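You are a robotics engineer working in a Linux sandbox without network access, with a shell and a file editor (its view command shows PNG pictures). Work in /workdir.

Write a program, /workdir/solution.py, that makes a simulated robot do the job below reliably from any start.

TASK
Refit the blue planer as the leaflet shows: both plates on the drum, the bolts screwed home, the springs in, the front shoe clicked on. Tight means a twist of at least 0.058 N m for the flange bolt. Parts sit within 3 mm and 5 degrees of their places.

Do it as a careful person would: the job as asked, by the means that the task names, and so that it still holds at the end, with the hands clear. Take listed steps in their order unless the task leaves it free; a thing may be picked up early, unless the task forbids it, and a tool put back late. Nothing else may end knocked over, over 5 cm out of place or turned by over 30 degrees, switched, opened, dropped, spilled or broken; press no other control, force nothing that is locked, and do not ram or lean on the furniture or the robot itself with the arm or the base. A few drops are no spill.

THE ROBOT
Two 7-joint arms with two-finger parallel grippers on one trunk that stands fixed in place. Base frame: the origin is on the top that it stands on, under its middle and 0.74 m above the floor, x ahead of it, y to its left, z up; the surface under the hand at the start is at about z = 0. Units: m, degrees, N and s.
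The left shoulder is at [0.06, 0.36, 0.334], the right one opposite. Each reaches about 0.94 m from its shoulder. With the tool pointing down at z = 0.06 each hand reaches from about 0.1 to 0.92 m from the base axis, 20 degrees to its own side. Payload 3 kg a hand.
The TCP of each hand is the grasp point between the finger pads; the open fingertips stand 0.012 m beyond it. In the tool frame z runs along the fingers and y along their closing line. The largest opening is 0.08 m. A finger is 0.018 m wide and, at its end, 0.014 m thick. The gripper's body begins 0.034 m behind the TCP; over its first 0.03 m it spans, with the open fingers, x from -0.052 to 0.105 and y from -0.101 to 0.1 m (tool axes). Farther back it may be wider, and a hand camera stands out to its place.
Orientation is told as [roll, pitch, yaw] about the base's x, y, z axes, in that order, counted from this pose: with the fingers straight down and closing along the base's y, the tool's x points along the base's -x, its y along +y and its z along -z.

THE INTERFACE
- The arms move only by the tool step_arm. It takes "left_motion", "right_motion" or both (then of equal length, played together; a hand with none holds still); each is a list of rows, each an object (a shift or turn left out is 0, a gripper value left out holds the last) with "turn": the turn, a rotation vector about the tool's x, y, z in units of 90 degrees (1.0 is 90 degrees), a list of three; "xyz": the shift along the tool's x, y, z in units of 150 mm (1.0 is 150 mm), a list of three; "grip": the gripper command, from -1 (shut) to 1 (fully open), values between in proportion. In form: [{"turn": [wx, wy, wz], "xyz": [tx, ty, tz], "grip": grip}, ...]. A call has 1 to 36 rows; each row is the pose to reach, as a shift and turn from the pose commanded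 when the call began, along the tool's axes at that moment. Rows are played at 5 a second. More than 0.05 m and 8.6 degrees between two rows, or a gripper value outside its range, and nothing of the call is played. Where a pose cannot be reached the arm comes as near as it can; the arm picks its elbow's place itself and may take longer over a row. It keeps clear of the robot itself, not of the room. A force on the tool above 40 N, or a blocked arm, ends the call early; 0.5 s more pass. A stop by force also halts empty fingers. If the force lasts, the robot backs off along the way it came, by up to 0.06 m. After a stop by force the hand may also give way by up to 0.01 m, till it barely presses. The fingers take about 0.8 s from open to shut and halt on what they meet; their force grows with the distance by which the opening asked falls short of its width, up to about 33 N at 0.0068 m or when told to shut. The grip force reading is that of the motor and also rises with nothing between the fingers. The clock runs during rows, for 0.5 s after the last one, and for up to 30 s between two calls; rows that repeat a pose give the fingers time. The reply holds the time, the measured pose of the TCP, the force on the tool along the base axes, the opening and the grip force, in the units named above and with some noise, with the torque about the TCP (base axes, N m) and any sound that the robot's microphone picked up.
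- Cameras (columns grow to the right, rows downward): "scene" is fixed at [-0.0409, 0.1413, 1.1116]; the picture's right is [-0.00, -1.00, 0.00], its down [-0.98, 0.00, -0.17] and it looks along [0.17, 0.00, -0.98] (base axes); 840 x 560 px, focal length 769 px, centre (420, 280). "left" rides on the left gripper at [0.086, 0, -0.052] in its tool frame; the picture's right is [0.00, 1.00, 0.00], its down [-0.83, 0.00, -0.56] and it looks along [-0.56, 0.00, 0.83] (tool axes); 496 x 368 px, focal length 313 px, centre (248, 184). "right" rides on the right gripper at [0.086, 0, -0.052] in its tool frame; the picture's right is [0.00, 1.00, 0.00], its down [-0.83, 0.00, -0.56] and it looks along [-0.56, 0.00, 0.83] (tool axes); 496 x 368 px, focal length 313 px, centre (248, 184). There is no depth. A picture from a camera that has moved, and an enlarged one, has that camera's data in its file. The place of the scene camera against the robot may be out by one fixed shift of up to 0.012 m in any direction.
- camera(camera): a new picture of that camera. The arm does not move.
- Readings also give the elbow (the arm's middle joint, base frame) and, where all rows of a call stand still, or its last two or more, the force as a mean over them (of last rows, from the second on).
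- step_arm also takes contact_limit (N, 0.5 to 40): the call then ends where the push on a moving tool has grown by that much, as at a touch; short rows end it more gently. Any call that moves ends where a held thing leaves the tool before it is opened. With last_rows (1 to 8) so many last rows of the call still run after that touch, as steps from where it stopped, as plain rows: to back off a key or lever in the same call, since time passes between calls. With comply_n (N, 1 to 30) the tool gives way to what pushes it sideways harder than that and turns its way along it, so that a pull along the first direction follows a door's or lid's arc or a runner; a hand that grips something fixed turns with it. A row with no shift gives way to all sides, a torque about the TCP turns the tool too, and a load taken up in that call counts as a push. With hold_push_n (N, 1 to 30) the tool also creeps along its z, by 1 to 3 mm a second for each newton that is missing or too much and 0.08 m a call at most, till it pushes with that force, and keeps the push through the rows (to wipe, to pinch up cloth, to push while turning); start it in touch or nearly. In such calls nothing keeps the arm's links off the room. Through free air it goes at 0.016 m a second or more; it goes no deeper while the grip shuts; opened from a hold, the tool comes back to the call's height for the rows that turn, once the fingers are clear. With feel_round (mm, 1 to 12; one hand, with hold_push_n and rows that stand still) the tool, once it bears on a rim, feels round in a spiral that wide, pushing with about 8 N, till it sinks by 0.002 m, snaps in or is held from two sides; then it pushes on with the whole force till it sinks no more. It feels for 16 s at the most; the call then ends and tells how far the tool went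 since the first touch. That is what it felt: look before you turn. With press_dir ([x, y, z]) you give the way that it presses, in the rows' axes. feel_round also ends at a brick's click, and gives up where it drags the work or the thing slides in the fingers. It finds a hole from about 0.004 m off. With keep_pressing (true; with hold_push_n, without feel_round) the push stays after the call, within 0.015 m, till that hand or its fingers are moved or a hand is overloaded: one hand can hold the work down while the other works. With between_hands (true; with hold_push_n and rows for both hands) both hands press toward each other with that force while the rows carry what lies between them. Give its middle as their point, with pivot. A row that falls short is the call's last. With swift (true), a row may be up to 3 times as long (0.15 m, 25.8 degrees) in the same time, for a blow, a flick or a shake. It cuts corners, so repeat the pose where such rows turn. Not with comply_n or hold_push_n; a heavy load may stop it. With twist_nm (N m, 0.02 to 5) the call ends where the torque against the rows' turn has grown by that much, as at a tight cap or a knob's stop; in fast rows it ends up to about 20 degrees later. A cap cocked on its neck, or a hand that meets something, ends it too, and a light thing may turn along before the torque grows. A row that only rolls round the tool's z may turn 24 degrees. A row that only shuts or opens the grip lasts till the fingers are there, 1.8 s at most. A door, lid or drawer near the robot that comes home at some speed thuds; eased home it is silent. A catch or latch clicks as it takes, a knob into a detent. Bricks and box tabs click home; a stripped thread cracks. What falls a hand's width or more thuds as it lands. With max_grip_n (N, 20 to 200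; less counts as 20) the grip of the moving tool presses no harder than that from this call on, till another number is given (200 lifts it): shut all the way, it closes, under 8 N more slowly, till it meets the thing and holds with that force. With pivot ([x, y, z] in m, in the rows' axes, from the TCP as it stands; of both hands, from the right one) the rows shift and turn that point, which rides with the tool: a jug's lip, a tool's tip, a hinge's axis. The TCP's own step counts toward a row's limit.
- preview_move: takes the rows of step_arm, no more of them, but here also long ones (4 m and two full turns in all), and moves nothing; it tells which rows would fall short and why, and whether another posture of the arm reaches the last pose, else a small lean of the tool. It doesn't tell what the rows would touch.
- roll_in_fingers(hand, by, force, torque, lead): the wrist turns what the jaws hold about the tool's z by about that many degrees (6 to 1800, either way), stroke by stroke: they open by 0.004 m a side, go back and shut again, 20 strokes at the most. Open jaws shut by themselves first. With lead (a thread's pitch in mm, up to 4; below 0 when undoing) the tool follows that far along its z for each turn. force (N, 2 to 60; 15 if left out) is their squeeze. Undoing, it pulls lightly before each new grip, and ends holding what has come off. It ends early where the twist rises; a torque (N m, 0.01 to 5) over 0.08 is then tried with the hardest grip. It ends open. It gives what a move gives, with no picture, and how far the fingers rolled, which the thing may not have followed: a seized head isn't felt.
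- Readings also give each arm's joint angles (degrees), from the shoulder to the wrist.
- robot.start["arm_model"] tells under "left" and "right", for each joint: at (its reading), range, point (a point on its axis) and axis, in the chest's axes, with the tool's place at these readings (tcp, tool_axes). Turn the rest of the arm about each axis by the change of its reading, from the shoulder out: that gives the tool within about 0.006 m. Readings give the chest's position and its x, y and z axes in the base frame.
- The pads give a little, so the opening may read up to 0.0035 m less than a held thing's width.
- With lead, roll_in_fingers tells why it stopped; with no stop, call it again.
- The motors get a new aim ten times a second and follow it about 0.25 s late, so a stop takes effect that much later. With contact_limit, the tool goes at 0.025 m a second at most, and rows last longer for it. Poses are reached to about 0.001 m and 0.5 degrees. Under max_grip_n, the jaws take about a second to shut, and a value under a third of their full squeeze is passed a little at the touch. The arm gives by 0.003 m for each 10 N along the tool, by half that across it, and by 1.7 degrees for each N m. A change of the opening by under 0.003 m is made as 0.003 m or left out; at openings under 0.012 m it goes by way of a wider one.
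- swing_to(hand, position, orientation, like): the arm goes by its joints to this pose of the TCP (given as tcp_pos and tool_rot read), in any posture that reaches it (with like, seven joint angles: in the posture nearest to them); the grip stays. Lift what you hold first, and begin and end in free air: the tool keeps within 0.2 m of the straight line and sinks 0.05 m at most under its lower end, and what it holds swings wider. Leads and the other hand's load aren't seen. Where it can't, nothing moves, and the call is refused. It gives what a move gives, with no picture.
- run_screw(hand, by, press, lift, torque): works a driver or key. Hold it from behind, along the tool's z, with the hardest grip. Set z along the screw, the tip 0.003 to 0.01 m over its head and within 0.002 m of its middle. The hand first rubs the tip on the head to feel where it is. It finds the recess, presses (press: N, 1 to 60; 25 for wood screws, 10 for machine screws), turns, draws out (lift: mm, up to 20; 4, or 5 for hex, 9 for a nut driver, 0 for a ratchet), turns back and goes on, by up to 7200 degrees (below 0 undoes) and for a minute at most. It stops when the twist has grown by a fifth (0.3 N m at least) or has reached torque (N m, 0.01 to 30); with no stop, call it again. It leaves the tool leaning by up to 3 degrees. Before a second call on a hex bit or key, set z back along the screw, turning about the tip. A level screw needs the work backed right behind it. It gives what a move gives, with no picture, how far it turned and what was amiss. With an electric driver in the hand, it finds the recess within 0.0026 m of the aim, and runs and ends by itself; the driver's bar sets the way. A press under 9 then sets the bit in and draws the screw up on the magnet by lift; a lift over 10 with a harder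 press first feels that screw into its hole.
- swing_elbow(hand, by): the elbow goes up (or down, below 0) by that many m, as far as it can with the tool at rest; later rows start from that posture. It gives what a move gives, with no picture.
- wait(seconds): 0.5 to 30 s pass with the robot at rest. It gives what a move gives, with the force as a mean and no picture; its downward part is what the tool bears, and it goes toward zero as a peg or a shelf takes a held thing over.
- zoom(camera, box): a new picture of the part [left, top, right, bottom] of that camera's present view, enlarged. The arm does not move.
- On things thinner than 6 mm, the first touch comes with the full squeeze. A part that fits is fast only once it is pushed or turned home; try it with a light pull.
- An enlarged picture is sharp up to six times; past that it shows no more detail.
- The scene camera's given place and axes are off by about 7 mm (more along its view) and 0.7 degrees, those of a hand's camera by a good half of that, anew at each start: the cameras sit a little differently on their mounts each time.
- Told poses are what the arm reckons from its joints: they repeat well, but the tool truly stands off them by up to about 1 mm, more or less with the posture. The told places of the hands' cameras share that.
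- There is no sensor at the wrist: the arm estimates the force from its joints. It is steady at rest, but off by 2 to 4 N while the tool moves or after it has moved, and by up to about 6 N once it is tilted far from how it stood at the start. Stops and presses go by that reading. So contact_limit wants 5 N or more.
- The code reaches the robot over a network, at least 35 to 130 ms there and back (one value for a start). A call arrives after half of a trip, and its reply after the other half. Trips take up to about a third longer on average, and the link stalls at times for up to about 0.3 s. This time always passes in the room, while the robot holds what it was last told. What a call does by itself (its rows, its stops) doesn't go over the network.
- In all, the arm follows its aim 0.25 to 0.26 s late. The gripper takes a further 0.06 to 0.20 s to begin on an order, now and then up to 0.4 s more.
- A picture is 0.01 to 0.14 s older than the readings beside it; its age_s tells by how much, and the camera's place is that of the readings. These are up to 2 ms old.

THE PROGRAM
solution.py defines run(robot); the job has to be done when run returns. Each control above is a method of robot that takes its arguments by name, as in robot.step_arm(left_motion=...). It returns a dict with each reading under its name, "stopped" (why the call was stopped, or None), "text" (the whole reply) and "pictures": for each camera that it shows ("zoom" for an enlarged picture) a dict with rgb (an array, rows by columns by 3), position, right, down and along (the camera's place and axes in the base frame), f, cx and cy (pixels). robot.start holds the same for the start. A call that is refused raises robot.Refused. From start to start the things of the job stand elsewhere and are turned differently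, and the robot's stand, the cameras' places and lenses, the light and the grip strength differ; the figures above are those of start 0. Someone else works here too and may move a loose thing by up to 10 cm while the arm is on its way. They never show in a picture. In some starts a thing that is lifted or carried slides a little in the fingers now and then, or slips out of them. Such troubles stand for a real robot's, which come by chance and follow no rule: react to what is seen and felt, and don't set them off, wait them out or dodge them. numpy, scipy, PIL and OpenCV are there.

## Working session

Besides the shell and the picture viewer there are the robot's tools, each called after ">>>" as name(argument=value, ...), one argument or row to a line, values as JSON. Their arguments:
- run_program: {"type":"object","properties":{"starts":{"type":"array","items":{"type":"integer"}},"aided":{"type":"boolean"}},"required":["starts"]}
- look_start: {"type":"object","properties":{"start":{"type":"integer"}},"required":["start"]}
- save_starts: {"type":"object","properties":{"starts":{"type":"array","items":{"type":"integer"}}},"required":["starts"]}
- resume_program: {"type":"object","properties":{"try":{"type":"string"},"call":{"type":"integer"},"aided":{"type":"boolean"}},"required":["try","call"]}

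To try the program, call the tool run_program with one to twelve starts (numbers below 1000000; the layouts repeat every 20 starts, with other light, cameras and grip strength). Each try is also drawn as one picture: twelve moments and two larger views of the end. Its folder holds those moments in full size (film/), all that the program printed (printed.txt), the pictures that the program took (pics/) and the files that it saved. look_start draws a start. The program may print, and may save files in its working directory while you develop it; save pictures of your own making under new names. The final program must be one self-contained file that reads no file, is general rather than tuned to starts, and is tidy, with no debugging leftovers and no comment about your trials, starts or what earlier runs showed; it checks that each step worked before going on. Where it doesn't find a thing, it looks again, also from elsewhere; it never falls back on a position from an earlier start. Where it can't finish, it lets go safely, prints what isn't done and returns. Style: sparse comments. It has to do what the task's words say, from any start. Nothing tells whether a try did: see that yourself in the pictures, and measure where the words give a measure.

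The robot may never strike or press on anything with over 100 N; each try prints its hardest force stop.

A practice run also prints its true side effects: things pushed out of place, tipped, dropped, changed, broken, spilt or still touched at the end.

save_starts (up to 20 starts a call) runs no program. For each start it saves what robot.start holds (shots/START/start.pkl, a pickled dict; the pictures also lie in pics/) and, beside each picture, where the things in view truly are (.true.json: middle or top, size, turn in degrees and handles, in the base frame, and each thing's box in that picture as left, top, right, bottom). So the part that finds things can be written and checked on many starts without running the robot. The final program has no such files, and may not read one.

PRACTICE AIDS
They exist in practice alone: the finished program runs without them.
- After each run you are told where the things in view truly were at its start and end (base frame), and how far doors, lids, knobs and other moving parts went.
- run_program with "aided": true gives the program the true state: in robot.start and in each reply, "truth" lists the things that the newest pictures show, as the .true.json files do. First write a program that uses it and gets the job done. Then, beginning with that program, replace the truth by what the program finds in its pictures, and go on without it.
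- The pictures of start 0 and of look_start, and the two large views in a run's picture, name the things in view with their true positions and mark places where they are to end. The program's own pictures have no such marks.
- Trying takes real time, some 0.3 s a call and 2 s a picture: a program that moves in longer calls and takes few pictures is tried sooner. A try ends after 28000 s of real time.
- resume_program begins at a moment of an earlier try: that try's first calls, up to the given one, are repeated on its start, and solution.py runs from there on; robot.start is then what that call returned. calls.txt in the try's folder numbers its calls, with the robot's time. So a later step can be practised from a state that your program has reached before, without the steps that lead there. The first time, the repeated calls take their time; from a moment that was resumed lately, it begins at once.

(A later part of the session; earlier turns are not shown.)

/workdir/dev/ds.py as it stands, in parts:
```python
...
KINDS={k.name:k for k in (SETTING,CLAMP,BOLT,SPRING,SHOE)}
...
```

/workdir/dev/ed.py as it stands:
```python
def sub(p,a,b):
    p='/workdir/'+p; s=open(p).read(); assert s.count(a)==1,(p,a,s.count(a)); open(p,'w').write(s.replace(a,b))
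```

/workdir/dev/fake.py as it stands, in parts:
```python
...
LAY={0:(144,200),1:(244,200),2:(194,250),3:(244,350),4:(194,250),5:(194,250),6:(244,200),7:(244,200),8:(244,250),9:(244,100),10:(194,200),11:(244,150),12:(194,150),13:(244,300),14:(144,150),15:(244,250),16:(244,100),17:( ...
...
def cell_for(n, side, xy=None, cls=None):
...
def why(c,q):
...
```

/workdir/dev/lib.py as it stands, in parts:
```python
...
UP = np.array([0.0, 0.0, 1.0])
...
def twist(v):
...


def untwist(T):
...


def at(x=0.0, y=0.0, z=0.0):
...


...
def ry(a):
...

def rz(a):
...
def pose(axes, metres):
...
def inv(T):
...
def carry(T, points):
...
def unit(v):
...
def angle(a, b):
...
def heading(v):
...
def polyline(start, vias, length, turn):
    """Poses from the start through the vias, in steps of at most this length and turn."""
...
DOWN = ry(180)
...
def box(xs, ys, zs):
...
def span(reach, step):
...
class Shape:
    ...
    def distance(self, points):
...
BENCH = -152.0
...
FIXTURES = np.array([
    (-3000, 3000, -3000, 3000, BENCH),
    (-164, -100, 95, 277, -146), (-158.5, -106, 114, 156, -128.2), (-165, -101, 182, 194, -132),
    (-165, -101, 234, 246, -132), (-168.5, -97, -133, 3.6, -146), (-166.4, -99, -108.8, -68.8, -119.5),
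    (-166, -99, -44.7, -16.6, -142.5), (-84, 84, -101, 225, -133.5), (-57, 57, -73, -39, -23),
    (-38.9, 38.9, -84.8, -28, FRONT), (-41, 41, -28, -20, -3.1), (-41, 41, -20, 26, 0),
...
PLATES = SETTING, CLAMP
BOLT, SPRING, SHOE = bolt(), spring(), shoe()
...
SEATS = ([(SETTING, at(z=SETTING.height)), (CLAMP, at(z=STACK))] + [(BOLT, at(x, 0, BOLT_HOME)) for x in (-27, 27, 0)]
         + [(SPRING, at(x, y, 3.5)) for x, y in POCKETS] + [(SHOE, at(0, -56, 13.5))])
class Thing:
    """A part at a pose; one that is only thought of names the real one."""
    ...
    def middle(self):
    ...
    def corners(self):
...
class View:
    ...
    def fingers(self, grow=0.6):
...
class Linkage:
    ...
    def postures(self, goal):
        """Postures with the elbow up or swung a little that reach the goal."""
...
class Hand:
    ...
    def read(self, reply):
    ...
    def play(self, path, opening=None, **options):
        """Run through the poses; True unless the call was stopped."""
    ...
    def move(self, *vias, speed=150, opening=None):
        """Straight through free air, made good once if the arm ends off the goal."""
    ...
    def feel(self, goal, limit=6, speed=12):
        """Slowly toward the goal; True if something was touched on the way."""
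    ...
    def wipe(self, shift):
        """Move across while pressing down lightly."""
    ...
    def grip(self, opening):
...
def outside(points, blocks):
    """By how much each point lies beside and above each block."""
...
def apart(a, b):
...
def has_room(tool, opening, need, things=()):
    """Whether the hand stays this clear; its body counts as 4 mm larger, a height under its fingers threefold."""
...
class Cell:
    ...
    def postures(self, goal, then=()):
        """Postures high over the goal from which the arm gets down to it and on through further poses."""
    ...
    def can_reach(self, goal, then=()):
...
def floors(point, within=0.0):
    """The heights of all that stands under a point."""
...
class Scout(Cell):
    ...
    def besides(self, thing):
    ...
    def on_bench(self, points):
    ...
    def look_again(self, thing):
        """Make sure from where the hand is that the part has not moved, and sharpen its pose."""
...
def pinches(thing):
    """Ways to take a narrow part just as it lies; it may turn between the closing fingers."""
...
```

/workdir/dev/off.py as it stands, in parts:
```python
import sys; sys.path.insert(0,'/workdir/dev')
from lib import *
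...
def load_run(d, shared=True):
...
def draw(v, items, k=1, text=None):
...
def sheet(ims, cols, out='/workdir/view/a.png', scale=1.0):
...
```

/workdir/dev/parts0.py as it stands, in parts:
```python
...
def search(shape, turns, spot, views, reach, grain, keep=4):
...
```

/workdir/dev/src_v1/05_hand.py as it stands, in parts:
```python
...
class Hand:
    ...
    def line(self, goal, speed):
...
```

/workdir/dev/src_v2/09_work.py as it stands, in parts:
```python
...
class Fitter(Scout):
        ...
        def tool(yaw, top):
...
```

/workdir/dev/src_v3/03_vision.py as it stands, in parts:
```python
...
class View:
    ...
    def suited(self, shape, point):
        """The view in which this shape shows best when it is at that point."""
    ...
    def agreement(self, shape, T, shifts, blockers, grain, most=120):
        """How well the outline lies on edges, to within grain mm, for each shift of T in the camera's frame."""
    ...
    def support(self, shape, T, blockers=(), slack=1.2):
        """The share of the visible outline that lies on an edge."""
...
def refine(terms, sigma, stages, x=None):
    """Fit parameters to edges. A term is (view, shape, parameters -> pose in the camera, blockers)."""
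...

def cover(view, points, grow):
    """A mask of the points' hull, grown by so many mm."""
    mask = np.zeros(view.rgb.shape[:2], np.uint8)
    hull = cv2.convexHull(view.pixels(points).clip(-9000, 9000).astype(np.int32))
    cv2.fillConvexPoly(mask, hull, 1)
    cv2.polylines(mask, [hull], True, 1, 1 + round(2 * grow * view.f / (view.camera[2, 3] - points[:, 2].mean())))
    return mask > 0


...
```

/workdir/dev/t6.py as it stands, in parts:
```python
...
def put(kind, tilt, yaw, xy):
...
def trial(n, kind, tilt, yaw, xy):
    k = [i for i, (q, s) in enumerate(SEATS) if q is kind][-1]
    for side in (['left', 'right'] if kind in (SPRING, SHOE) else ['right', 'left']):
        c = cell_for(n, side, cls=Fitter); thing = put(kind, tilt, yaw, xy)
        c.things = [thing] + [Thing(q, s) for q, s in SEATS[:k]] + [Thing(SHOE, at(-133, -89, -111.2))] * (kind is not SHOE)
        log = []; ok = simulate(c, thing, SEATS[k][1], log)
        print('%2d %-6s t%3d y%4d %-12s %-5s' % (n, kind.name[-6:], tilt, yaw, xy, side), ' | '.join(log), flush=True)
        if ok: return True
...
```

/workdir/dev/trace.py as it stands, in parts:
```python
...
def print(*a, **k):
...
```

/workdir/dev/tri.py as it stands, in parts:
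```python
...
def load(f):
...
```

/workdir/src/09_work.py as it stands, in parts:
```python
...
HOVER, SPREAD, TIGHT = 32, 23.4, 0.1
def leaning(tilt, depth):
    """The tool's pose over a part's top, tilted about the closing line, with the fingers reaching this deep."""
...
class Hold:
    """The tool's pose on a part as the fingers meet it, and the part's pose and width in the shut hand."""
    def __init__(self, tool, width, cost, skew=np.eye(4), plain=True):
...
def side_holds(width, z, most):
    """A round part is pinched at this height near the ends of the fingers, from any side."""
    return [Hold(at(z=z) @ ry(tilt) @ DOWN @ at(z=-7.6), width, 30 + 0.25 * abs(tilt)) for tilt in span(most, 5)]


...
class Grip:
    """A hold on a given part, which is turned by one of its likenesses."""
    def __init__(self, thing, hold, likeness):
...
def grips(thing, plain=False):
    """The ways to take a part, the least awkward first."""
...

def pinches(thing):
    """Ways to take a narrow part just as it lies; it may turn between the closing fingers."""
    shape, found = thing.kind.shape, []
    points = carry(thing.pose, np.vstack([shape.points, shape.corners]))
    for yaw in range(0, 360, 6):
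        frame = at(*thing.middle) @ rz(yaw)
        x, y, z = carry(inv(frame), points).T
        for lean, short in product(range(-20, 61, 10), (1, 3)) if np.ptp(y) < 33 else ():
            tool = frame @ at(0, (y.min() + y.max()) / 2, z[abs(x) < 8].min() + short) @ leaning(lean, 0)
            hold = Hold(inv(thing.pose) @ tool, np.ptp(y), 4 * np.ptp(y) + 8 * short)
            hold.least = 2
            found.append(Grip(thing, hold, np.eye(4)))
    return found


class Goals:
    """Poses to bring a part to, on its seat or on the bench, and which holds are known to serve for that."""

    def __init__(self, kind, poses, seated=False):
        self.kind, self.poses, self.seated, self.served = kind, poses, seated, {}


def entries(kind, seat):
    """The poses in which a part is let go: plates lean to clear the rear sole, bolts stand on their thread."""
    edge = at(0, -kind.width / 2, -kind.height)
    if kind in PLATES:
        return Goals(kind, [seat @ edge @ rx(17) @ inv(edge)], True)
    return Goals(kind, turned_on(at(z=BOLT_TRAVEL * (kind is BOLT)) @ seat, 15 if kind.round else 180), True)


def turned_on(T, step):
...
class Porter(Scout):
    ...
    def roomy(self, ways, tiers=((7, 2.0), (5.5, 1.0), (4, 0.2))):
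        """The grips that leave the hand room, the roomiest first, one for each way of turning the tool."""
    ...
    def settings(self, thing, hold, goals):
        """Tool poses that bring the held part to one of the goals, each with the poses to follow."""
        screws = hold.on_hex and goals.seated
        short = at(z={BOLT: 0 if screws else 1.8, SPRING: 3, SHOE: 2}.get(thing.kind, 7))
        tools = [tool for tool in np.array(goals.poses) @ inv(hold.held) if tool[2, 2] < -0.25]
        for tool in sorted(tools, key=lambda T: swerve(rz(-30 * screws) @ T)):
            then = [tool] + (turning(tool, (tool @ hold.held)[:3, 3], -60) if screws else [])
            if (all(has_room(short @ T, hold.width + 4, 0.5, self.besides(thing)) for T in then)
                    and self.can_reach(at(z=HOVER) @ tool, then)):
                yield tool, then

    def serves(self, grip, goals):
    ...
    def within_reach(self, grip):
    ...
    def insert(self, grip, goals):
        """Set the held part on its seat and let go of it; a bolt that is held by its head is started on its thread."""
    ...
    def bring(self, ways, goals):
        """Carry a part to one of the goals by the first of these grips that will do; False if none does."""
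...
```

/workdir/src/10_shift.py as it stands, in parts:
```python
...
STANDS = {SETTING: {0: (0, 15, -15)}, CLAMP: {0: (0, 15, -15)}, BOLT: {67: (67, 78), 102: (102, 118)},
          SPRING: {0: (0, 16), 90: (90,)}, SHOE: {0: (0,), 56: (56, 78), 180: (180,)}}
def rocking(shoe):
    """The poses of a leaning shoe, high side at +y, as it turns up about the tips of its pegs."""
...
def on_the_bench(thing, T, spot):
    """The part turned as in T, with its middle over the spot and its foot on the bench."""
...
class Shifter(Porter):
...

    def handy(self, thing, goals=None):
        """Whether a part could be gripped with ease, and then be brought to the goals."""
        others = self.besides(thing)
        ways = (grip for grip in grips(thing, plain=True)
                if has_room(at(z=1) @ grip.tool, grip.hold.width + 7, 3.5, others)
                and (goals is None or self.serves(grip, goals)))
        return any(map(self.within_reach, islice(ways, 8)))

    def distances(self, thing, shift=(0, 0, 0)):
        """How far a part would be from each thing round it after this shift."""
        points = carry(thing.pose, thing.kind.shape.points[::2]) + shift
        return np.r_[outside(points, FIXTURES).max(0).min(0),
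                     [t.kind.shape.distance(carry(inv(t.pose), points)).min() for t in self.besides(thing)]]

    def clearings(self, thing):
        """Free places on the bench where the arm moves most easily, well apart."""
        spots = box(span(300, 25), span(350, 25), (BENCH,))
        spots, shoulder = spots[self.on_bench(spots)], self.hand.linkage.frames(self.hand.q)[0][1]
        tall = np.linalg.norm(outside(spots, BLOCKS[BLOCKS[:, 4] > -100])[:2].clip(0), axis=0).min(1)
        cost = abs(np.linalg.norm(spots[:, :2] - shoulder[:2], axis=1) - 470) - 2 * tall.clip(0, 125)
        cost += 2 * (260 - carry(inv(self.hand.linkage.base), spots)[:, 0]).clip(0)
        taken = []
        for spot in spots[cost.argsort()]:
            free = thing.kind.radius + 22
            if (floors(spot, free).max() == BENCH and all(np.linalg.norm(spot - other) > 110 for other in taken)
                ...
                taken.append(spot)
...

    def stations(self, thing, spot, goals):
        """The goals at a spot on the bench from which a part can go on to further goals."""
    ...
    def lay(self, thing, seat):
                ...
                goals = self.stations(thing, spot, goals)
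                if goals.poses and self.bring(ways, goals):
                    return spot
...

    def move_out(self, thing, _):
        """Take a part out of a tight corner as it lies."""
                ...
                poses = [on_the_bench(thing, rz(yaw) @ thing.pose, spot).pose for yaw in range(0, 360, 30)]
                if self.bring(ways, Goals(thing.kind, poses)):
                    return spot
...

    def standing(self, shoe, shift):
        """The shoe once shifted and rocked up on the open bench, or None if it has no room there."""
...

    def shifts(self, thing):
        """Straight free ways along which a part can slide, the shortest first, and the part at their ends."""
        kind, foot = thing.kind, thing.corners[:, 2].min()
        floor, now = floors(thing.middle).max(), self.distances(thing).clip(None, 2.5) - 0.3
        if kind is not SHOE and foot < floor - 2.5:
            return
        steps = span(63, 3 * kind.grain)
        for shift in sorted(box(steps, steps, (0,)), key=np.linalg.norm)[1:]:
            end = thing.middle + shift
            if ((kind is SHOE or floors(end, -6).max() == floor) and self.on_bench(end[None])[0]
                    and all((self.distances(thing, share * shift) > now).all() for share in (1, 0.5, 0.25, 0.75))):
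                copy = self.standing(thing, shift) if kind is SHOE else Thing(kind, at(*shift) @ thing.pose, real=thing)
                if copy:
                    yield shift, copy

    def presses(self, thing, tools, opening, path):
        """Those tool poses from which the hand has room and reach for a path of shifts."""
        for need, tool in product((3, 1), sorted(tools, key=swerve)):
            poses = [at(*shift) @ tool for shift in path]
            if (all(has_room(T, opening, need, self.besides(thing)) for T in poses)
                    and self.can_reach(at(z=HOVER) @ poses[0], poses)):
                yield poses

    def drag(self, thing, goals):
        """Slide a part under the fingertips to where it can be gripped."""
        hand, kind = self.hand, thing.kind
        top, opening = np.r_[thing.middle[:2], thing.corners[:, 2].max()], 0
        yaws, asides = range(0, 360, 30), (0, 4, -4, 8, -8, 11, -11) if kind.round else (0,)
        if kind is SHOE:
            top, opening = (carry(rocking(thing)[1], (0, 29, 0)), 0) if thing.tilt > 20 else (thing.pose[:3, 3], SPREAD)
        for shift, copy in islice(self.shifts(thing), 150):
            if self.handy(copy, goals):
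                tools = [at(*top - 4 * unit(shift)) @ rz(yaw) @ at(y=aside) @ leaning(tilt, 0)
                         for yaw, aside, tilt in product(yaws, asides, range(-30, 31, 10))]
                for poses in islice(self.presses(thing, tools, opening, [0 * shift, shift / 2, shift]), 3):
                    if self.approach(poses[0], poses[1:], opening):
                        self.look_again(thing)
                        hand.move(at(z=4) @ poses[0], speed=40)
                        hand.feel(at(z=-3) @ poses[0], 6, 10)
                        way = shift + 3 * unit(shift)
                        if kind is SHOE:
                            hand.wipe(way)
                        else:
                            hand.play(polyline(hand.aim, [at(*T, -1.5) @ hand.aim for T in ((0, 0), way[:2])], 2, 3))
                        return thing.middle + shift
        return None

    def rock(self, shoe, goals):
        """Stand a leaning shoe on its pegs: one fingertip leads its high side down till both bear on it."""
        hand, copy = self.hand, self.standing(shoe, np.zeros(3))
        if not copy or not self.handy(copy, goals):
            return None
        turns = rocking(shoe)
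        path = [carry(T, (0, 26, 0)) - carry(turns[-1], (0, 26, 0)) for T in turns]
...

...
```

```bash
cd /workdir && python - <<'E'
import sys; sys.path.insert(0,'dev')
from ed import sub
p='src/09_work.py'
sub(p,"30 + 0.25 * abs(tilt))","30 + tilt ** 2 / 300)")
sub(p,"tools = [tool for tool in np.array(goals.poses) @ inv(hold.held) if tool[2, 2] < -0.25]","tools = goals.poses @ inv(hold.held)\n        tools = tools[tools[:, 2, 2] < (-0.55 if goals.seated else -0.25)]")
sub(p,'''    def __init__(self, kind, poses, seated=False):
        self.kind, self.poses, self.seated, self.served = kind, poses, seated, {}''','''    def __init__(self, poses, seated=False):
        self.poses, self.seated, self.served = np.reshape(poses, (-1, 4, 4)), seated, {}''')
s=open(p).read().replace("Goals(kind, ","Goals("); open(p,'w').write(s)
p='src/10_shift.py'
s=open(p).read().replace("Goals(kind, ","Goals(").replace("Goals(thing.kind, ","Goals(").replace("if goals.poses and self.bring","if self.bring"); open(p,'w').write(s)
sub('dev/t6.py',"* (kind is not SHOE)","* (kind is not SHOE and xy != (-130, -57))")
E
dev/build.sh; cat > /tmp/t.py <<'E'
import sys; sys.path.insert(0,'/workdir/dev')
from t6 import *
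c=cell_for(10,'left',cls=Fitter); th=put(SHOE,180,97,(-30,-170)); c.things=[th]
ways=list(c.roomy(grips(th))); print(len(ways),[(round(angle(g.tool[:3,2],-UP)*np.sign(g.tool[2,0])),c.within_reach(g)) for g in ways])
for spot in islice(c.clearings(th),3):
    G=c.stations(th,spot,entries(SHOE,SEATS[-1][1])); print(spot,len(G.poses),[ (round(Thing(SHOE,T).tilt)) for T in G.poses[::2]])
    for g in ways:
        tools=G.poses@inv(g.hold.held); tools=tools[tools[:,2,2]<-0.25]
        if len(tools): print(round(angle(g.tool[:3,2],-UP)*np.sign(g.tool[2,0])),[(round(angle(T[:3,2],-UP)*np.sign(T[2,0])),int(has_room(at(z=2)@T,62,.5)),int(c.can_reach(at(z=32)@T,[T]))) for T in tools])
E
(timeout 560 python dev/t6.py bolt 1 > /tmp/a.txt 2>&1 & timeout 560 python /tmp/t.py > /tmp/b.txt 2>&1; wait); cat /tmp/a.txt; cut -c1-250 /tmp/b.txt
```

```text
 9 bolt   t180 y 184 (-184, 80)   right lay -25>+37 t117@-100,325[12] | lay -27>-3 t78@175,-125[4] | seat +27>-40 o7.0[1]
15 bolt   t180 y 342 (-119, 64)   right lay -25>+37 t117@25,-200[9] | lay +17>-7 t78@125,-150[4] | lay +17>+17 t67@125,-150[3] | seat +37>-30 o7.0[0]
 0 bolt   t102 y  51 (-107, 15)   right NOWAY[6]
 0 bolt   t102 y  51 (-107, 15)   left  NOWAY[6]
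16 bolt   t180 y 341 (-140, 15)   right NOWAY[19]
16 bolt   t180 y 341 (-140, 15)   left  NOWAY[18]
 4 bolt   t180 y 112 (-225, 149)  right out w14 -0>-0 t179@175,-125[13] | out w14 -0>-0 t179@75,-175[12] | out w14 -0>-0 t179@175,-125[10] | out w14 -0>-0 t179@75,-175[9] | out w14 -0>-0 t179@175,-125[10]
 4 bolt   t180 y 112 (-225, 149)  left  out w14 +30>+30 t179@-75,-200[47] | lay -25>+37 t117@-74,-200[5] | lay -2>+22 t78@-75,-200[2] | seat +27>-40 o7.0[1]
17 bolt   t 67 y 152 (56, -169)   right lay -7>-7 t67@200,-100[3] | seat +32>-35 o5.5[1]
 5 bolt   t102 y 297 (-96, 92)    right NOWAY[6]
 5 bolt   t102 y 297 (-96, 92)    left  NOWAY[7]
 5 bolt   t102 y 147 (-130, 60)   right lay +32>-3 t67@175,-125[4] | seat +27>-40 o7.0[1]
12 bolt   t102 y 197 (-190, 150)  right lay +2>+2 t101@175,-125[7] | lay +12>-12 t78@175,-125[4] | seat +27>-40 o7.0[1]
 1 bolt   t 67 y   9 (-120, 170)  right NOWAY[2]
 1 bolt   t 67 y   9 (-120, 170)  left  NOWAY[2]
9 [(5, True), (10, True), (15, True), (20, True), (25, True), (30, True), (35, False), (45, False), (-5, True)]
[ 175. -100. -152.] 64 [0, 0, 0, 0, 0, 0, 0, 0, 0, 0, 0, 0, 56, 78, 56, 78, 56, 78, 56, 78, 56, 78, 56, 78, 56, 78, 56, 78, 56, 78, 56, 78]
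30 [(-72, 0, 0), (-72, 0, 0), (-72, 0, 0), (-72, 0, 0), (-72, 0, 0), (-72, 0, 0), (-72, 0, 0), (-72, 0, 0), (-72, 0, 0), (-72, 0, 0)]
35 [(-67, 0, 0), (-67, 0, 0), (-67, 0, 0), (-67, 0, 0), (-67, 0, 0), (-67, 0, 0), (-67, 0, 0), (-67, 0, 0), (-67, 0, 0), (-67, 0, 0)]
45 [(-57, 0, 0), (-57, 0, 0), (-57, 0, 0), (-57, 0, 0), (-57, 1, 0), (-57, 0, 0), (-57, 0, 0), (-57, 0, 0), (-57, 0, 0), (-57, 0, 0)]
[   0. -200. -152.] 64 [0, 0, 0, 0, 0, 0, 0, 0, 0, 0, 0, 0, 56, 78, 56, 78, 56, 78, 56, 78, 56, 78, 56, 78, 56, 78, 56, 78, 56, 78, 56, 78]
30 [(-72, 0, 0), (-72, 0, 0), (-72, 0, 0), (-72, 0, 0), (-72, 0, 0), (-72, 0, 1), (-72, 0, 0), (-72, 0, 0), (-72, 0, 0), (-72, 0, 0)]
35 [(-67, 0, 0), (-67, 0, 0), (-67, 0, 0), (-67, 0, 0), (-67, 0, 0), (-67, 0, 1), (-67, 0, 0), (-67, 0, 0), (-67, 0, 0), (-67, 0, 0)]
45 [(-57, 1, 0), (-57, 0, 0), (-57, 0, 0), (-57, 0, 0), (-57, 1, 0), (-57, 0, 1), (-57, 0, 0), (-57, 0, 0), (-57, 0, 0), (-57, 0, 0)]
[ -25.  350. -152.] 12 [56, 78, 56, 78, 56, 78]
30 [(-72, 0, 0), (-72, 0, 0), (-72, 0, 0)]
35 [(-67, 0, 0), (-67, 0, 0), (-67, 0, 0)]
45 [(-57, 1, 0), (-57, 0, 0), (-57, 0, 0)]
```

```bash
cd /workdir && cat > /tmp/t.py <<'E'
import sys; sys.path.insert(0,'/workdir/dev')
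from t6 import *
def code(c,T):
    if not has_room(T,62,.5): return '#'
    if c.can_reach(at(z=32)@T,[T]): return '.'
    qs=list(c.hand.linkage.postures(T))
    if not qs: return 'K'
    ws=[why(c,q) for q in qs]
    w=max(ws,key=lambda w:min(w['slack']-10,w['free']-5,w['others']-24,w['post']+4,w['foot']-5,w['own']-30))
    m=dict(s=w['slack']-10,f=w['free']-5,o=w['others']-24,p=w['post']+4,m=w['foot']-5,c=w['own']-30); k=min(m,key=m.get)
    return k if m[k]<=0 else 'u'
if __name__=='__main__':
  print(cell_for(10,'left').hand.linkage.range.T)
  for side,spots in (('left',[(0,-200),(-100,-200),(175,-100)]),('right',[(175,-125),(50,-200)])):
    c=cell_for(10,side,cls=Fitter)
    print(side,spots)
    for lean in (-75,-55,-45,45,55,65,75):
        print('%4d'%lean,'  '.join(''.join(code(c,at(*s,-79)@rz(y)@ry(lean)@DOWN) for y in range(-180,180,20)) for s in spots))
E
cat > /tmp/t2.py <<'E'
import sys; sys.path.insert(0,'/workdir/dev'); sys.path.insert(0,'/tmp')
from t import *
from collections import Counter
for n,tilt,yaw,xy in ((0,102,51,(-107,15)),(16,180,341,(-140,15)),(5,102,297,(-96,92)),(1,67,9,(-120,170)),(4,180,0,(175,-125))):
  for side in ('right','left'):
    c=cell_for(n,side,cls=Fitter); th=put(BOLT,tilt,yaw,xy); c.things=[th,Thing(SHOE, at(-133, -89, -111.2))]
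    ways=list(c.roomy(pinches(th) if n!=4 else grips(th)))
    import t; t.has_room=lambda *a:True
    print(n,xy,side,len(ways),Counter(code(c,g.tool) for g in ways),sorted({(round(heading(-g.tool[:3,0])/30)*30,round(angle(g.tool[:3,2],-UP)*np.sign(g.tool[2,0]))) for g in ways})[:14])
E
(python /tmp/t.py > /tmp/a.txt 2>&1 & python /tmp/t2.py > /tmp/b.txt 2>&1; wait); cat /tmp/a.txt; cut -c1-260 /tmp/b.txt
```

```text
[[-164.  -99. -164.    6. -164.  -33. -209.]
 [ 164.   99.  164.  174.  164.  179.  119.]]
left [(0, -200), (-100, -200), (175, -100)]
 -75 ##################  ##################  ##################
 -55 f########ooo####KK  .#f####ppooo####u.  K###########sKKK#K
 -45 f########soo####Kf  .#.####ppooo####..  f##f########sfKKKK
  45 uououKKKff###ff###  oooooou.....ffK#uo  f##ffKKKKf##fff##f
  55 ooooKKKKKf###fK###  ooooKKKu..#ffK##uo  f##fKKK#KK###ff##f
  65 oooKKK#KKf########  ooooKKKKf.#ffK##uo  f###KK##KK########
  75 oo#KKK###f########  oo#KKKK##f##fK##uo  f###KK###K########
right [(175, -125), (50, -200)]
 -75 ##################  ##################
 -55 ff#ff####K########  #########KKu######
 -45 fffff#sf#K########  #########KKu######
  45 u###ff###fffffff.f  uKKu###ff####fff##
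  55 K###ff###ff#ff##ff  uKKu####f#####f###
  65 f####f###ff##f##ff  uKKu##########f###
  75 f####f###f###f##ff  uK#f##############
0 (-107, 15) right 0 Counter() []
0 (-107, 15) left 0 Counter() []
16 (-140, 15) right 0 Counter() []
16 (-140, 15) left 0 Counter() []
5 (-96, 92) right 0 Counter() []
5 (-96, 92) left 0 Counter() []
1 (-120, 170) right 0 Counter() []
1 (-120, 170) left 0 Counter() []
4 (175, -125) right 260 Counter({'.': 131, 'f': 90, 'u': 22, 's': 17}) [(-180, -25), (-180, -20), (-180, -15), (-180, -10), (-180, -5), (-180, 0), (-180, 5), (-180, 10), (-180, 15), (-180, 20), (-180, 25), (-180, 30), (-150, -25), (-150, -20)]
4 (175, -125) left 260 Counter({'.': 173, 'f': 79, 'u': 5, 's': 3}) [(-180, -25), (-180, -20), (-180, -15), (-180, -10), (-180, -5), (-180, 0), (-180, 5), (-180, 10), (-180, 15), (-180, 20), (-180, 25), (-180, 30), (-150, -25), (-150, -20)]
```

```bash
cd /workdir && cat > /tmp/t2.py <<'E'
import sys; sys.path.insert(0,'/workdir/dev'); sys.path.insert(0,'/tmp')
from t import *
for n in map(int,sys.argv[1:]):
  rows={}
  for side in ('left','right'):
    c=cell_for(n,side,cls=Fitter)
    for x in (200,125,50,-25,-100,-175):
        row=''
        for y in (500,425,350,-50,-125,-200,-260):
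            p=np.array([x,y,BENCH])
            if not c.on_bench(p[None])[0] or floors(p,45).max()>BENCH: row+='     |'; continue
            for lean,z in ((45,-145),(-53,-79),(-25,-146),(73,-79)):
                k=0
                for yaw in range(-180,180,30):
                    T=at(x,y,z)@rz(yaw)@ry(lean)@DOWN
                    if has_room(at(z=1)@T,62,.5) and c.can_reach(at(z=32)@T,[T]): k+=1
                row+=(str(min(k,9)) if k else '.')+' '*(lean==-53)
            row+='|'
        rows[x]=rows.get(x,'%4d '%x)+row+'   '
  print(n); print('\n'.join(rows.values()),flush=True)
E
(python /tmp/t2.py 10 17 > /tmp/a.txt 2>&1 & python /tmp/t2.py 9 3 > /tmp/b.txt 2>&1; wait); cat /tmp/a.txt /tmp/b.txt
```

```text
10
 200      |     |     |.. ..|.. ..|.. ..|     |        |     |     |.. ..|.. ..|.. ..|     |   
 125      |     |     |     |     |.1 ..|.1 ..|        |     |     |     |     |.. .1|.. ..|   
  50 .. ..|.. ..|.. ..|     |     |.. ..|.. ..|   .. ..|.1 .1|.. ..|     |     |.. ..|.. ..|   
 -25 .2 .2|.1 .1|.1 .1|     |     |.. ..|.2 ..|   .2 ..|.1 ..|.. ..|     |     |.. ..|.2 .1|   
-100 .4 .4|.4 .1|.1 .1|     |     |.2 ..|.2 ..|   .. ..|.1 ..|.. ..|     |     |.2 ..|.3 ..|   
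-175 .3 .4|     |     |     |     |.2 .1|     |   .. ..|     |     |     |     |.2 .2|     |   
17
 200      |     |     |.. ..|.. ..|.. ..|     |        |     |     |.. ..|.. ..|.. ..|     |   
 125      |     |     |     |     |.1 ..|.1 ..|        |     |     |     |     |.. ..|.. ..|   
  50 .. ..|.. ..|.. ..|     |     |.. ..|.. ..|   .. ..|.. ..|.. ..|     |     |.. ..|.. ..|   
 -25 .1 .2|.. .1|.. ..|     |     |.. ..|.2 ..|   .. ..|.. ..|.. ..|     |     |.. ..|.2 ..|   
-100 .3 .2|     |     |     |     |.2 ..|     |   .. ..|     |     |     |     |.1 ..|     |   
-175      |     |     |     |     |     |     |        |     |     |     |     |     |     |   
9
 200      |     |     |.. ..|.. ..|.. ..|     |        |     |     |.. ..|.. ..|.. ..|     |   
 125      |     |     |     |     |.1 ..|.. ..|        |     |     |     |     |.. ..|.. ..|   
  50 .1 .1|.1 ..|.. .1|     |     |.1 ..|.1 ..|   .2 .1|.2 .3|.. .2|     |     |.. ..|.. ..|   
 -25 .1 .2|.1 .2|.1 .1|     |     |.. ..|.3 ..|   .2 ..|.1 .1|.. ..|     |     |.. ..|.1 ..|   
-100 .5 .4|.5 .3|.2 .2|     |     |.. ..|.3 ..|   .3 .1|.3 ..|.1 .1|     |     |.2 ..|.2 ..|   
-175 .3 .5|.4 .4|.3 .3|     |     |.2 ..|.1 ..|   .3 .2|.3 .1|.3 .1|     |     |.3 .2|.2 ..|   
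3
 200      |     |     |.. ..|.. ..|.1 ..|     |        |     |     |.. ..|.1 ..|.. ..|     |   
 125      |     |     |     |     |.1 ..|.. ..|        |     |     |     |     |.1 .1|.. ..|   
  50 .2 .2|.2 .2|.1 .1|     |     |.. .2|.. ..|   .. ..|.. ..|.. ..|     |     |.. .1|.. ..|   
 -25 .4 .4|.3 .3|.2 .2|     |     |.. .2|.2 ..|   .. ..|.. ..|.. ..|     |     |.. .1|.2 .1|   
-100 .6 .5|.5 .4|.4 .3|     |     |.2 .1|.2 ..|   .. ..|.. ..|.. ..|     |     |.2 .1|.3 .1|   
-175 .5 .8|.5 .7|.5 .4|     |     |.3 .2|.3 ..|   .. ..|.. ..|.. ..|     |     |.3 .4|.4 .1|   
```

```bash
cd /workdir && ls shots/3/pics && python dev/mont.py view/a.png 2 0.75 shots/3/pics/*scene.png shots/9/pics/*scene.png
```

```text
000_left.json
000_left.png
000_left.true.json
000_right.json
000_right.png
000_right.true.json
000_scene.json
000_scene.png
000_scene.true.json
```

View /workdir/view/a.png

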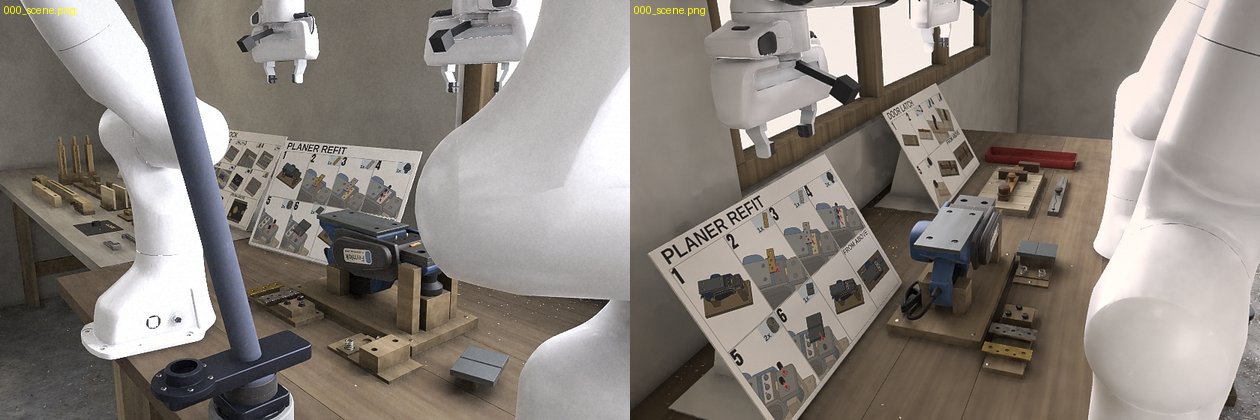

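```bash
cd /workdir && cat > /tmp/t3.py <<'E'
import sys; sys.path.insert(0,'/workdir/dev')
from fake import *
ims=[]
for n in (3,9,13,17,0,14):
    pic=pickle.load(open(f'shots/{n}/start.pkl','rb'))['pictures']['scene']; im=np.ascontiguousarray(pic['rgb']).copy()
    C=inv(at(LAY[n][0]+133,LAY[n][1]-240,152))@pose([pic[k] for k in ('right','down','along')],pic['position'])
    for x,y in product(range(-400,401,50),range(-500,601,50)):
        p=carry(inv(C),[x,y,BENCH])
        if p[2]>50:
            u=(p[:2]/p[2]*pic['f']+[pic['cx'],pic['cy']]).astype(int)
            cv2.circle(im,tuple(map(int,u)),3 if (x==-300 or y==400) else 2,(255,0,0) if (x==-300 or y==400) else (0,255,0) if x==300 or y==-300 else (0,0,255),-1)
    ims.append(im)
sheet(ims,3,scale=0.62)
E
python /tmp/t3.py
```

```text
(no output)
```

View /workdir/view/a.png

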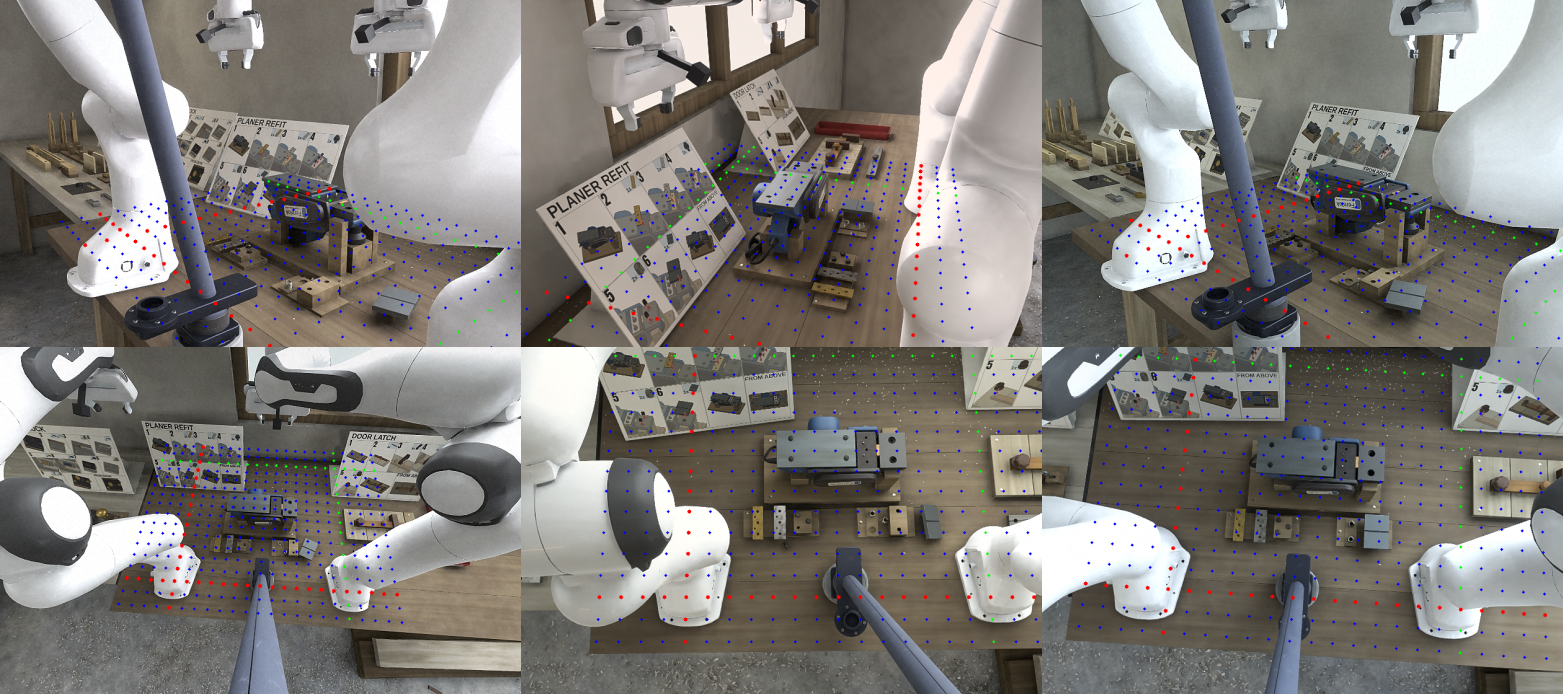

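```bash
cd /workdir
python - <<'E'
import sys; sys.path.insert(0,'dev')
from ed import sub
p='src/09_work.py'
s=open(p).read()
a=s.index('def pinches('); b=s.index('class Goals')
s=s[:a]+'''def pinches(thing, leans=range(-20, 61, 10)):
    """Ways to take a narrow part just as it lies; it may turn between the closing fingers."""
    shape, found = thing.kind.shape, []
    points = carry(thing.pose, np.vstack([shape.points, shape.corners]))
    for yaw in range(0, 360, 6):
        frame = at(*thing.middle) @ rz(yaw)
        x, y, z = carry(inv(frame), points).T
        low, high = z[abs(x) < 8].min(), z[abs(x) < 8].max()
        for short in (1, 3, 8.5, 11) if thing.kind.round and high - low > 16 else (1, 3):
            beside = y[z > low + short - 1.1]
            for lean in leans if np.ptp(beside) < 33 else ():
                tool = frame @ at(0, (beside.min() + beside.max()) / 2, low + short) @ leaning(lean, 0)
                hold = Hold(inv(thing.pose) @ tool, np.ptp(beside), 4 * np.ptp(y) + 8 * short)
                hold.least = 2
                found.append(Grip(thing, hold, np.eye(4)))
    return found


'''+s[b:]
s=s.replace("self.poses, self.seated, self.served = np.reshape(poses, (-1, 4, 4)), seated, {}","self.poses, self.seated = np.reshape(poses, (-1, 4, 4)), seated\n        self.served, self.stations = {}, {}")
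open(p,'w').write(s)
p='src/10_shift.py'
s=open(p).read()
a=s.index('    def handy('); b=s.index('    def distances(')
s=s[:a]+'''    def handy(self, ways, goals=None):
        """Whether one of these grips could be taken with ease, and would then serve for the goals."""
        ways = (grip for grip in ways
                if has_room(at(z=1) @ grip.tool, grip.hold.width + 7, 3.5, self.besides(grip.thing))
                and (goals is None or self.serves(grip, goals)))
        return any(map(self.within_reach, islice(ways, 20)))

'''+s[b:]
a=s.index('    def clearings('); b=s.index('    def move_out(')
s=s[:a]+'''    @lru_cache(2)
    def open_places(self, hand):
        """Places on the bench, first those where the hand can lean the most ways."""
        def ways(spot):
            tools = [at(*spot + 25 * UP) @ rz(yaw) @ ry(lean) @ DOWN for yaw in range(0, 360, 60) for lean in (-28, 45)]
            return sum(has_room(T, 30, 1) and self.can_reach(at(z=HOVER) @ T, [T]) for T in tools)

        spots = box(range(-260, 181, 70), range(-250, 501, 70), (BENCH,))
        spots = [spot for spot in spots[self.on_bench(spots)] if floors(spot, 45).max() == BENCH]
        return sorted(spots, key=lambda spot: -ways(spot))

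    def clearings(self, thing):
        """Open places with room for this part, well apart."""
        taken = []
        for spot in self.open_places(self.hand):
            if (all(np.linalg.norm(spot - other) > 110 for other in taken) and all(
                    np.linalg.norm(spot - t.middle) > thing.kind.radius + t.kind.radius + 25 for t in self.besides(thing))):
                taken.append(spot)
                yield spot

    def stations(self, thing, spot, goals):
        """The goals at a spot on the bench from which a part can go on to further goals."""
        kind, poses = thing.kind, []
        if tuple(spot) not in goals.stations:
            for (rest, tilts), yaw in product(STANDS[kind].items(), range(0, 360, 30)):
                if self.handy(grips(on_the_bench(thing, rz(yaw) @ ry(rest), spot), True), goals):
                    for tilt in tilts:
                        T = on_the_bench(thing, rz(yaw) @ ry(tilt), spot).pose
                        poses += turned_on(T, 360 if kind in PLATES else 180)
            goals.stations[tuple(spot)] = Goals(poses)
        return goals.stations[tuple(spot)]

    def lay(self, thing, seat):
        """Set a part down on the open bench so that it takes the fewest further grips to its seat."""
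        ways = list(self.roomy(grips(thing)))
        if any(map(self.within_reach, ways)):
            for steps, spot in product((1, 2), islice(self.clearings(thing), 3)):
                goals = seat
                for _ in range(steps):
                    goals = self.stations(thing, spot, goals)
                if self.bring(ways, goals):
                    return spot
        return None

'''+s[b:]
a=s.index('    def shifts('); b=s.index('    def presses(')
s=s[:a]+'''    def shifts(self, thing):
        """Straight free ways along which a part can slide, the shortest first, and the part at their ends."""
        kind, foot = thing.kind, thing.corners[:, 2].min()
        now = self.distances(thing).clip(None, 2.5) - 0.3
        steps = span(63, 12 if kind is SHOE else 5)
        for shift in sorted(box(steps, steps, (0,)), key=np.linalg.norm)[1:]:
            end = thing.middle + shift
            if (self.on_bench(end[None])[0] and (kind is SHOE or floors(end, -4).max() == floors(end, 4).max())
                    and all((self.distances(thing, share * shift) > now).all() for share in (1, 0.5, 0.25, 0.75))):
                sunk = at(*shift[:2], min(0.0, floors(end).max() - foot)) @ thing.pose
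                copy = self.standing(thing, shift) if kind is SHOE else Thing(kind, sunk, real=thing)
                if copy:
                    yield shift, copy

'''+s[b:]
a=s.index('    def presses('); b=s.index('    def rock(')
s=s[:a]+'''    def presses(self, thing, tools, opening, path):
        """Those tool poses from which the hand has room and reach for a path of shifts."""
        for need, tool in product((3, 1), sorted(tools, key=swerve)):
            poses = [at(*shift) @ tool for shift in path]
            if (all(has_room(T, opening, need, self.besides(thing)) for T in poses)
                    and self.can_reach(at(z=HOVER) @ poses[0], poses)):
                yield poses

    def drag(self, thing, goals):
        """Slide a part under the fingertips, or under one of them, to where it can be gripped."""
        hand, kind = self.hand, thing.kind
        top = np.r_[thing.middle[:2], thing.corners[:, 2].max()]
        tips = [(0, (0, 6, -6, 10, -10)), (76, (45, -45))]
        if kind is SHOE:
            top, opening = (carry(rocking(thing)[1], (0, 29, 0)), 0) if thing.tilt > 20 else (thing.pose[:3, 3], SPREAD)
            tips = [(opening, (0,))]
        tips = [(opening, [poses[0] for poses in self.presses(thing, [
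            at(*top) @ rz(yaw) @ at(y=aside) @ leaning(tilt, 0)
            for yaw, aside, tilt in product(range(0, 360, 15), asides, range(-30, 46, 15))], opening, [np.zeros(3)])])
            for opening, asides in tips]
        for shift, copy in islice(self.shifts(thing), 200 * any(tools for _, tools in tips)):
            if self.handy(grips(copy, True) if kind is SHOE else pinches(copy, (-20, 0, 30))):
                back = 4 * unit(shift)
                for opening, tools in tips:
                    for poses in islice(self.presses(thing, tools, opening, [-back, shift / 2, shift]), 3):
                        if self.approach(poses[0], poses[1:], opening):
                            self.look_again(thing)
                            hand.move(at(z=4) @ poses[0], speed=40)
                            hand.feel(at(z=-3) @ poses[0], 6, 10)
                            way = shift + 0.75 * back
                            if kind is SHOE:
                                hand.wipe(way)
                            else:
                                hand.play(polyline(hand.aim, [at(*T, -1.5) @ hand.aim for T in ((0, 0), way[:2])], 2, 3))
                            return thing.middle + shift
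        return None

'''+s[b:]
s=s.replace("not self.handy(copy, goals):","not self.handy(grips(copy, True)):")
open(p,'w').write(s)
E
cat > dev/t7.py <<'E'
# coverage of tight spots: t7.py kind seed count
from t6 import *
def sample(rng, kind):
    while True:
        tilt = rng.choice({BOLT: (180, 180, 102, 102, 67), SPRING: (0, 90, 90)}[kind])
        xy = (int(rng.uniform(-215, -62)), int(rng.uniform(-10, 230) if kind is BOLT else rng.uniform(-150, 70)))
        yaw = int(rng.integers(360)); t = put(kind, tilt, yaw, xy); P = carry(t.pose, kind.shape.points)
        f = floors(t.middle).max()
        if f < -100 and outside(P, FIXTURES).max(0).min() > -0.3 and floors(t.middle, -3).max() == f and SHOE.shape.distance(carry(inv(at(-133, -89, -111.2)), P)).min() > 0: return tilt, yaw, xy
if __name__ == '__main__':
  kind = dict(bolt=BOLT, spring=SPRING)[sys.argv[1]]; rng = np.random.default_rng(int(sys.argv[2])); out = dict(grip=0, drag=0, none=0)
  for i in range(int(sys.argv[3])):
    n = int(rng.integers(20)); tilt, yaw, xy = sample(rng, kind); res = 'none'; t0 = time.time(); notes = []
    for mode, side in product(('grip', 'drag'), ('right', 'left') if kind is BOLT else ('left', 'right')):
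        c = cell_for(n, side, cls=Fitter); th = put(kind, tilt, yaw, xy); c.things = [th, Thing(SHOE, at(-133, -89, -111.2))]
        if not c.on_bench(th.middle[None])[0]: res = None; break
        def approach(tool, then, opening): notes.append((opening, sys._getframe(1).f_locals['shift'][:2])); raise Done
        c.approach = approach
        if mode == 'grip':
            ways = list(c.roomy(pinches(th))); notes.append(len(ways))
            if any(map(c.within_reach, ways)): res = 'grip'; break
        else:
            try: c.drag(th, None)
            except Done: res = 'drag'; break
    if res: out[res] += 1
    if res and res != 'grip': print(res, n, LAY[n], 't', tilt, 'y', yaw, xy, 'floor', floors(th.middle).max(), notes, '[%.0f]' % (time.time() - t0), flush=True)
  print(out)
E
dev/build.sh; (timeout 570 python dev/t7.py bolt 0 50 > /tmp/a.txt 2>&1 & timeout 570 python dev/t7.py spring 0 50 > /tmp/b.txt 2>&1; wait); cat /tmp/a.txt /tmp/b.txt | sed 's/array//g'
```

```text
drag 13 (244, 300) t 102 y 232 (-120, 82) floor -152.0 [0, 0, (0, ([-10., -15.]))] [14]
none 9 (244, 100) t 67 y 342 (-64, 154) floor -133.5 [0, 0] [2]
drag 19 (244, 100) t 102 y 341 (-144, 171) floor -146.0 [0, 0, (0, ([-35.,   0.]))] [16]
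none 9 (244, 100) t 180 y 83 (-92, 211) floor -152.0 [0, 0] [11]
none 12 (194, 150) t 102 y 10 (-104, -6) floor -146.0 [0, 0] [84]
none 12 (194, 150) t 67 y 146 (-75, 0) floor -133.5 [0, 0] [2]
{'grip': 44, 'drag': 2, 'none': 4}
none 0 (144, 200) t 0 y 292 (-75, -16) floor -133.5 [0, 0] [4]
none 0 (144, 200) t 0 y 92 (-112, -7) floor -146.0 [13, 13] [272]
drag 16 (244, 100) t 90 y 242 (-72, -71) floor -133.5 [0, 0, (76, ([ 10., -50.]))] [9]
drag 17 (144, 200) t 90 y 183 (-159, -126) floor -146.0 [42, 42, (76, ([-5.,  0.]))] [9]
none 3 (244, 350) t 90 y 300 (-69, -48) floor -133.5 [0, 0] [2]
drag 15 (244, 250) t 90 y 179 (-134, 22) floor -152.0 [0, 0, (0, ([ 0., 15.]))] [17]
drag 19 (244, 100) t 0 y 83 (-92, 53) floor -152.0 [0, 0, (76, ([-15.,  15.]))] [8]
drag 19 (244, 100) t 0 y 53 (-132, -52) floor -146.0 [0, 0, (0, ([-45.,   0.]))] [7]
drag 16 (244, 100) t 90 y 29 (-68, -68) floor -133.5 [0, 0, (76, ([  5., -55.]))] [9]
none 12 (194, 150) t 90 y 255 (-75, -26) floor -133.5 [0, 0] [2]
drag 6 (244, 200) t 0 y 190 (-96, 65) floor -152.0 [0, 0, (76, ([-15.,   0.]))] [9]
{'grip': 39, 'drag': 7, 'none': 4}
```

```bash
cd /workdir && python - <<'E'
import sys; sys.path.insert(0,'dev')
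from ed import sub
sub('src/03_vision.py','''def cover(view''','''def between_fingers(kind, view, held):
    """The pose of a held part, which may have slid along the pads and turned about their closing line."""
    view, shape, g = view.suited(kind.shape, carry(view.tool @ held, kind.middle)), kind.shape, kind.grain
    camera, pad, fingers, spins = inv(view.hand.mount), at(z=8), view.fingers(), [0]

    def settle(T, sigma):
        def place(x):
            return camera @ pad @ twist(x) @ inv(pad) @ T
        x = refine([(view, shape, place, fingers)], sigma, g * np.array([0.7, 0.4, 0.25, 0.15]))
        return view.hand.mount @ place(x), view.support(shape, place(x), fingers, 0.8)

    shifts, found = box(span(8, g / 2), (0,), span(8, g / 2)), []
    for turn, spin in product(span(45, 5 if kind.round else 2.5), spins):
        T = pad @ ry(turn) @ inv(pad) @ held @ rz(spin)
        worth = view.agreement(shape, camera @ T, shifts @ camera[:3, :3].T, fingers, g / 2)
        found.append((worth.max(), at(*shifts[worth.argmax()]) @ T))
    found.sort(key=lambda f: -f[0])
    still = settle(held, [0.3, 0.1, 0.3, 0.5, 1, 0.5])
    slid = max((settle(T, [1, 0.1, 1, 0.5, 3, 0.5]) for _, T in found[:4]), key=lambda f: f[1])
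    return (slid if slid[1] > 1.12 * still[1] else still)[0], (still[1], slid[1], untwist(inv(pad) @ slid[0] @ inv(held) @ pad))


def cover(view''')
E
dev/build.sh; cat > dev/t8.py <<'E'
# in-hand fits on recorded runs
from ds import *
import re
ims=[]
for d in sorted(sum((glob.glob('runs/%s_start*'%a) for a in sys.argv[1:]),[])):
    if not os.path.exists(d+'/trace.txt') or not os.path.exists(d+'/views.pkl'): continue
    vs=[v for v in load_run(d,shared=False) if v.tag.split('<')[1:2]==['in_hand'] or v.tag.startswith('in_hand')]; k=0
    for l in open(d+'/trace.txt'):
        m=re.search(r'pick \(grip (.*?)@',l)
        if m: kind=KINDS[m[1]]
        m=re.search(r'in_hand  -> \[(.*?)\]',l)
        if m and k<len(vs):
            held=twist(np.array(m[1].split(),float))@inv(DOWN); v=vs[k]; k+=1; t0=time.time()
            T,(a,b,x)=between_fingers(kind,v,held)
            flag=b>1.12*a
            if flag or a<0.6*kind.least/0.7: print(d[5:],kind.name[:6],'%.2f %.2f'%(a,b),x[[0,2,4]],'*'*int(flag),'%.1fs'%(time.time()-t0))
            if flag: ims.append(draw(v,[(kind.shape,v.tool@held,(0,255,0)),(kind.shape,v.tool@T,(255,0,0))],2,kind.name))
sheet(ims,4,scale=0.38)
E
python dev/t8.py 045 035 043
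```

```text
Traceback (most recent call last):
  File "/workdir/dev/t8.py", line 14, in <module>
    T,(a,b,x)=between_fingers(kind,v,held)
                              ^^^^
NameError: name 'kind' is not defined. Did you mean: 'Kind'?
```

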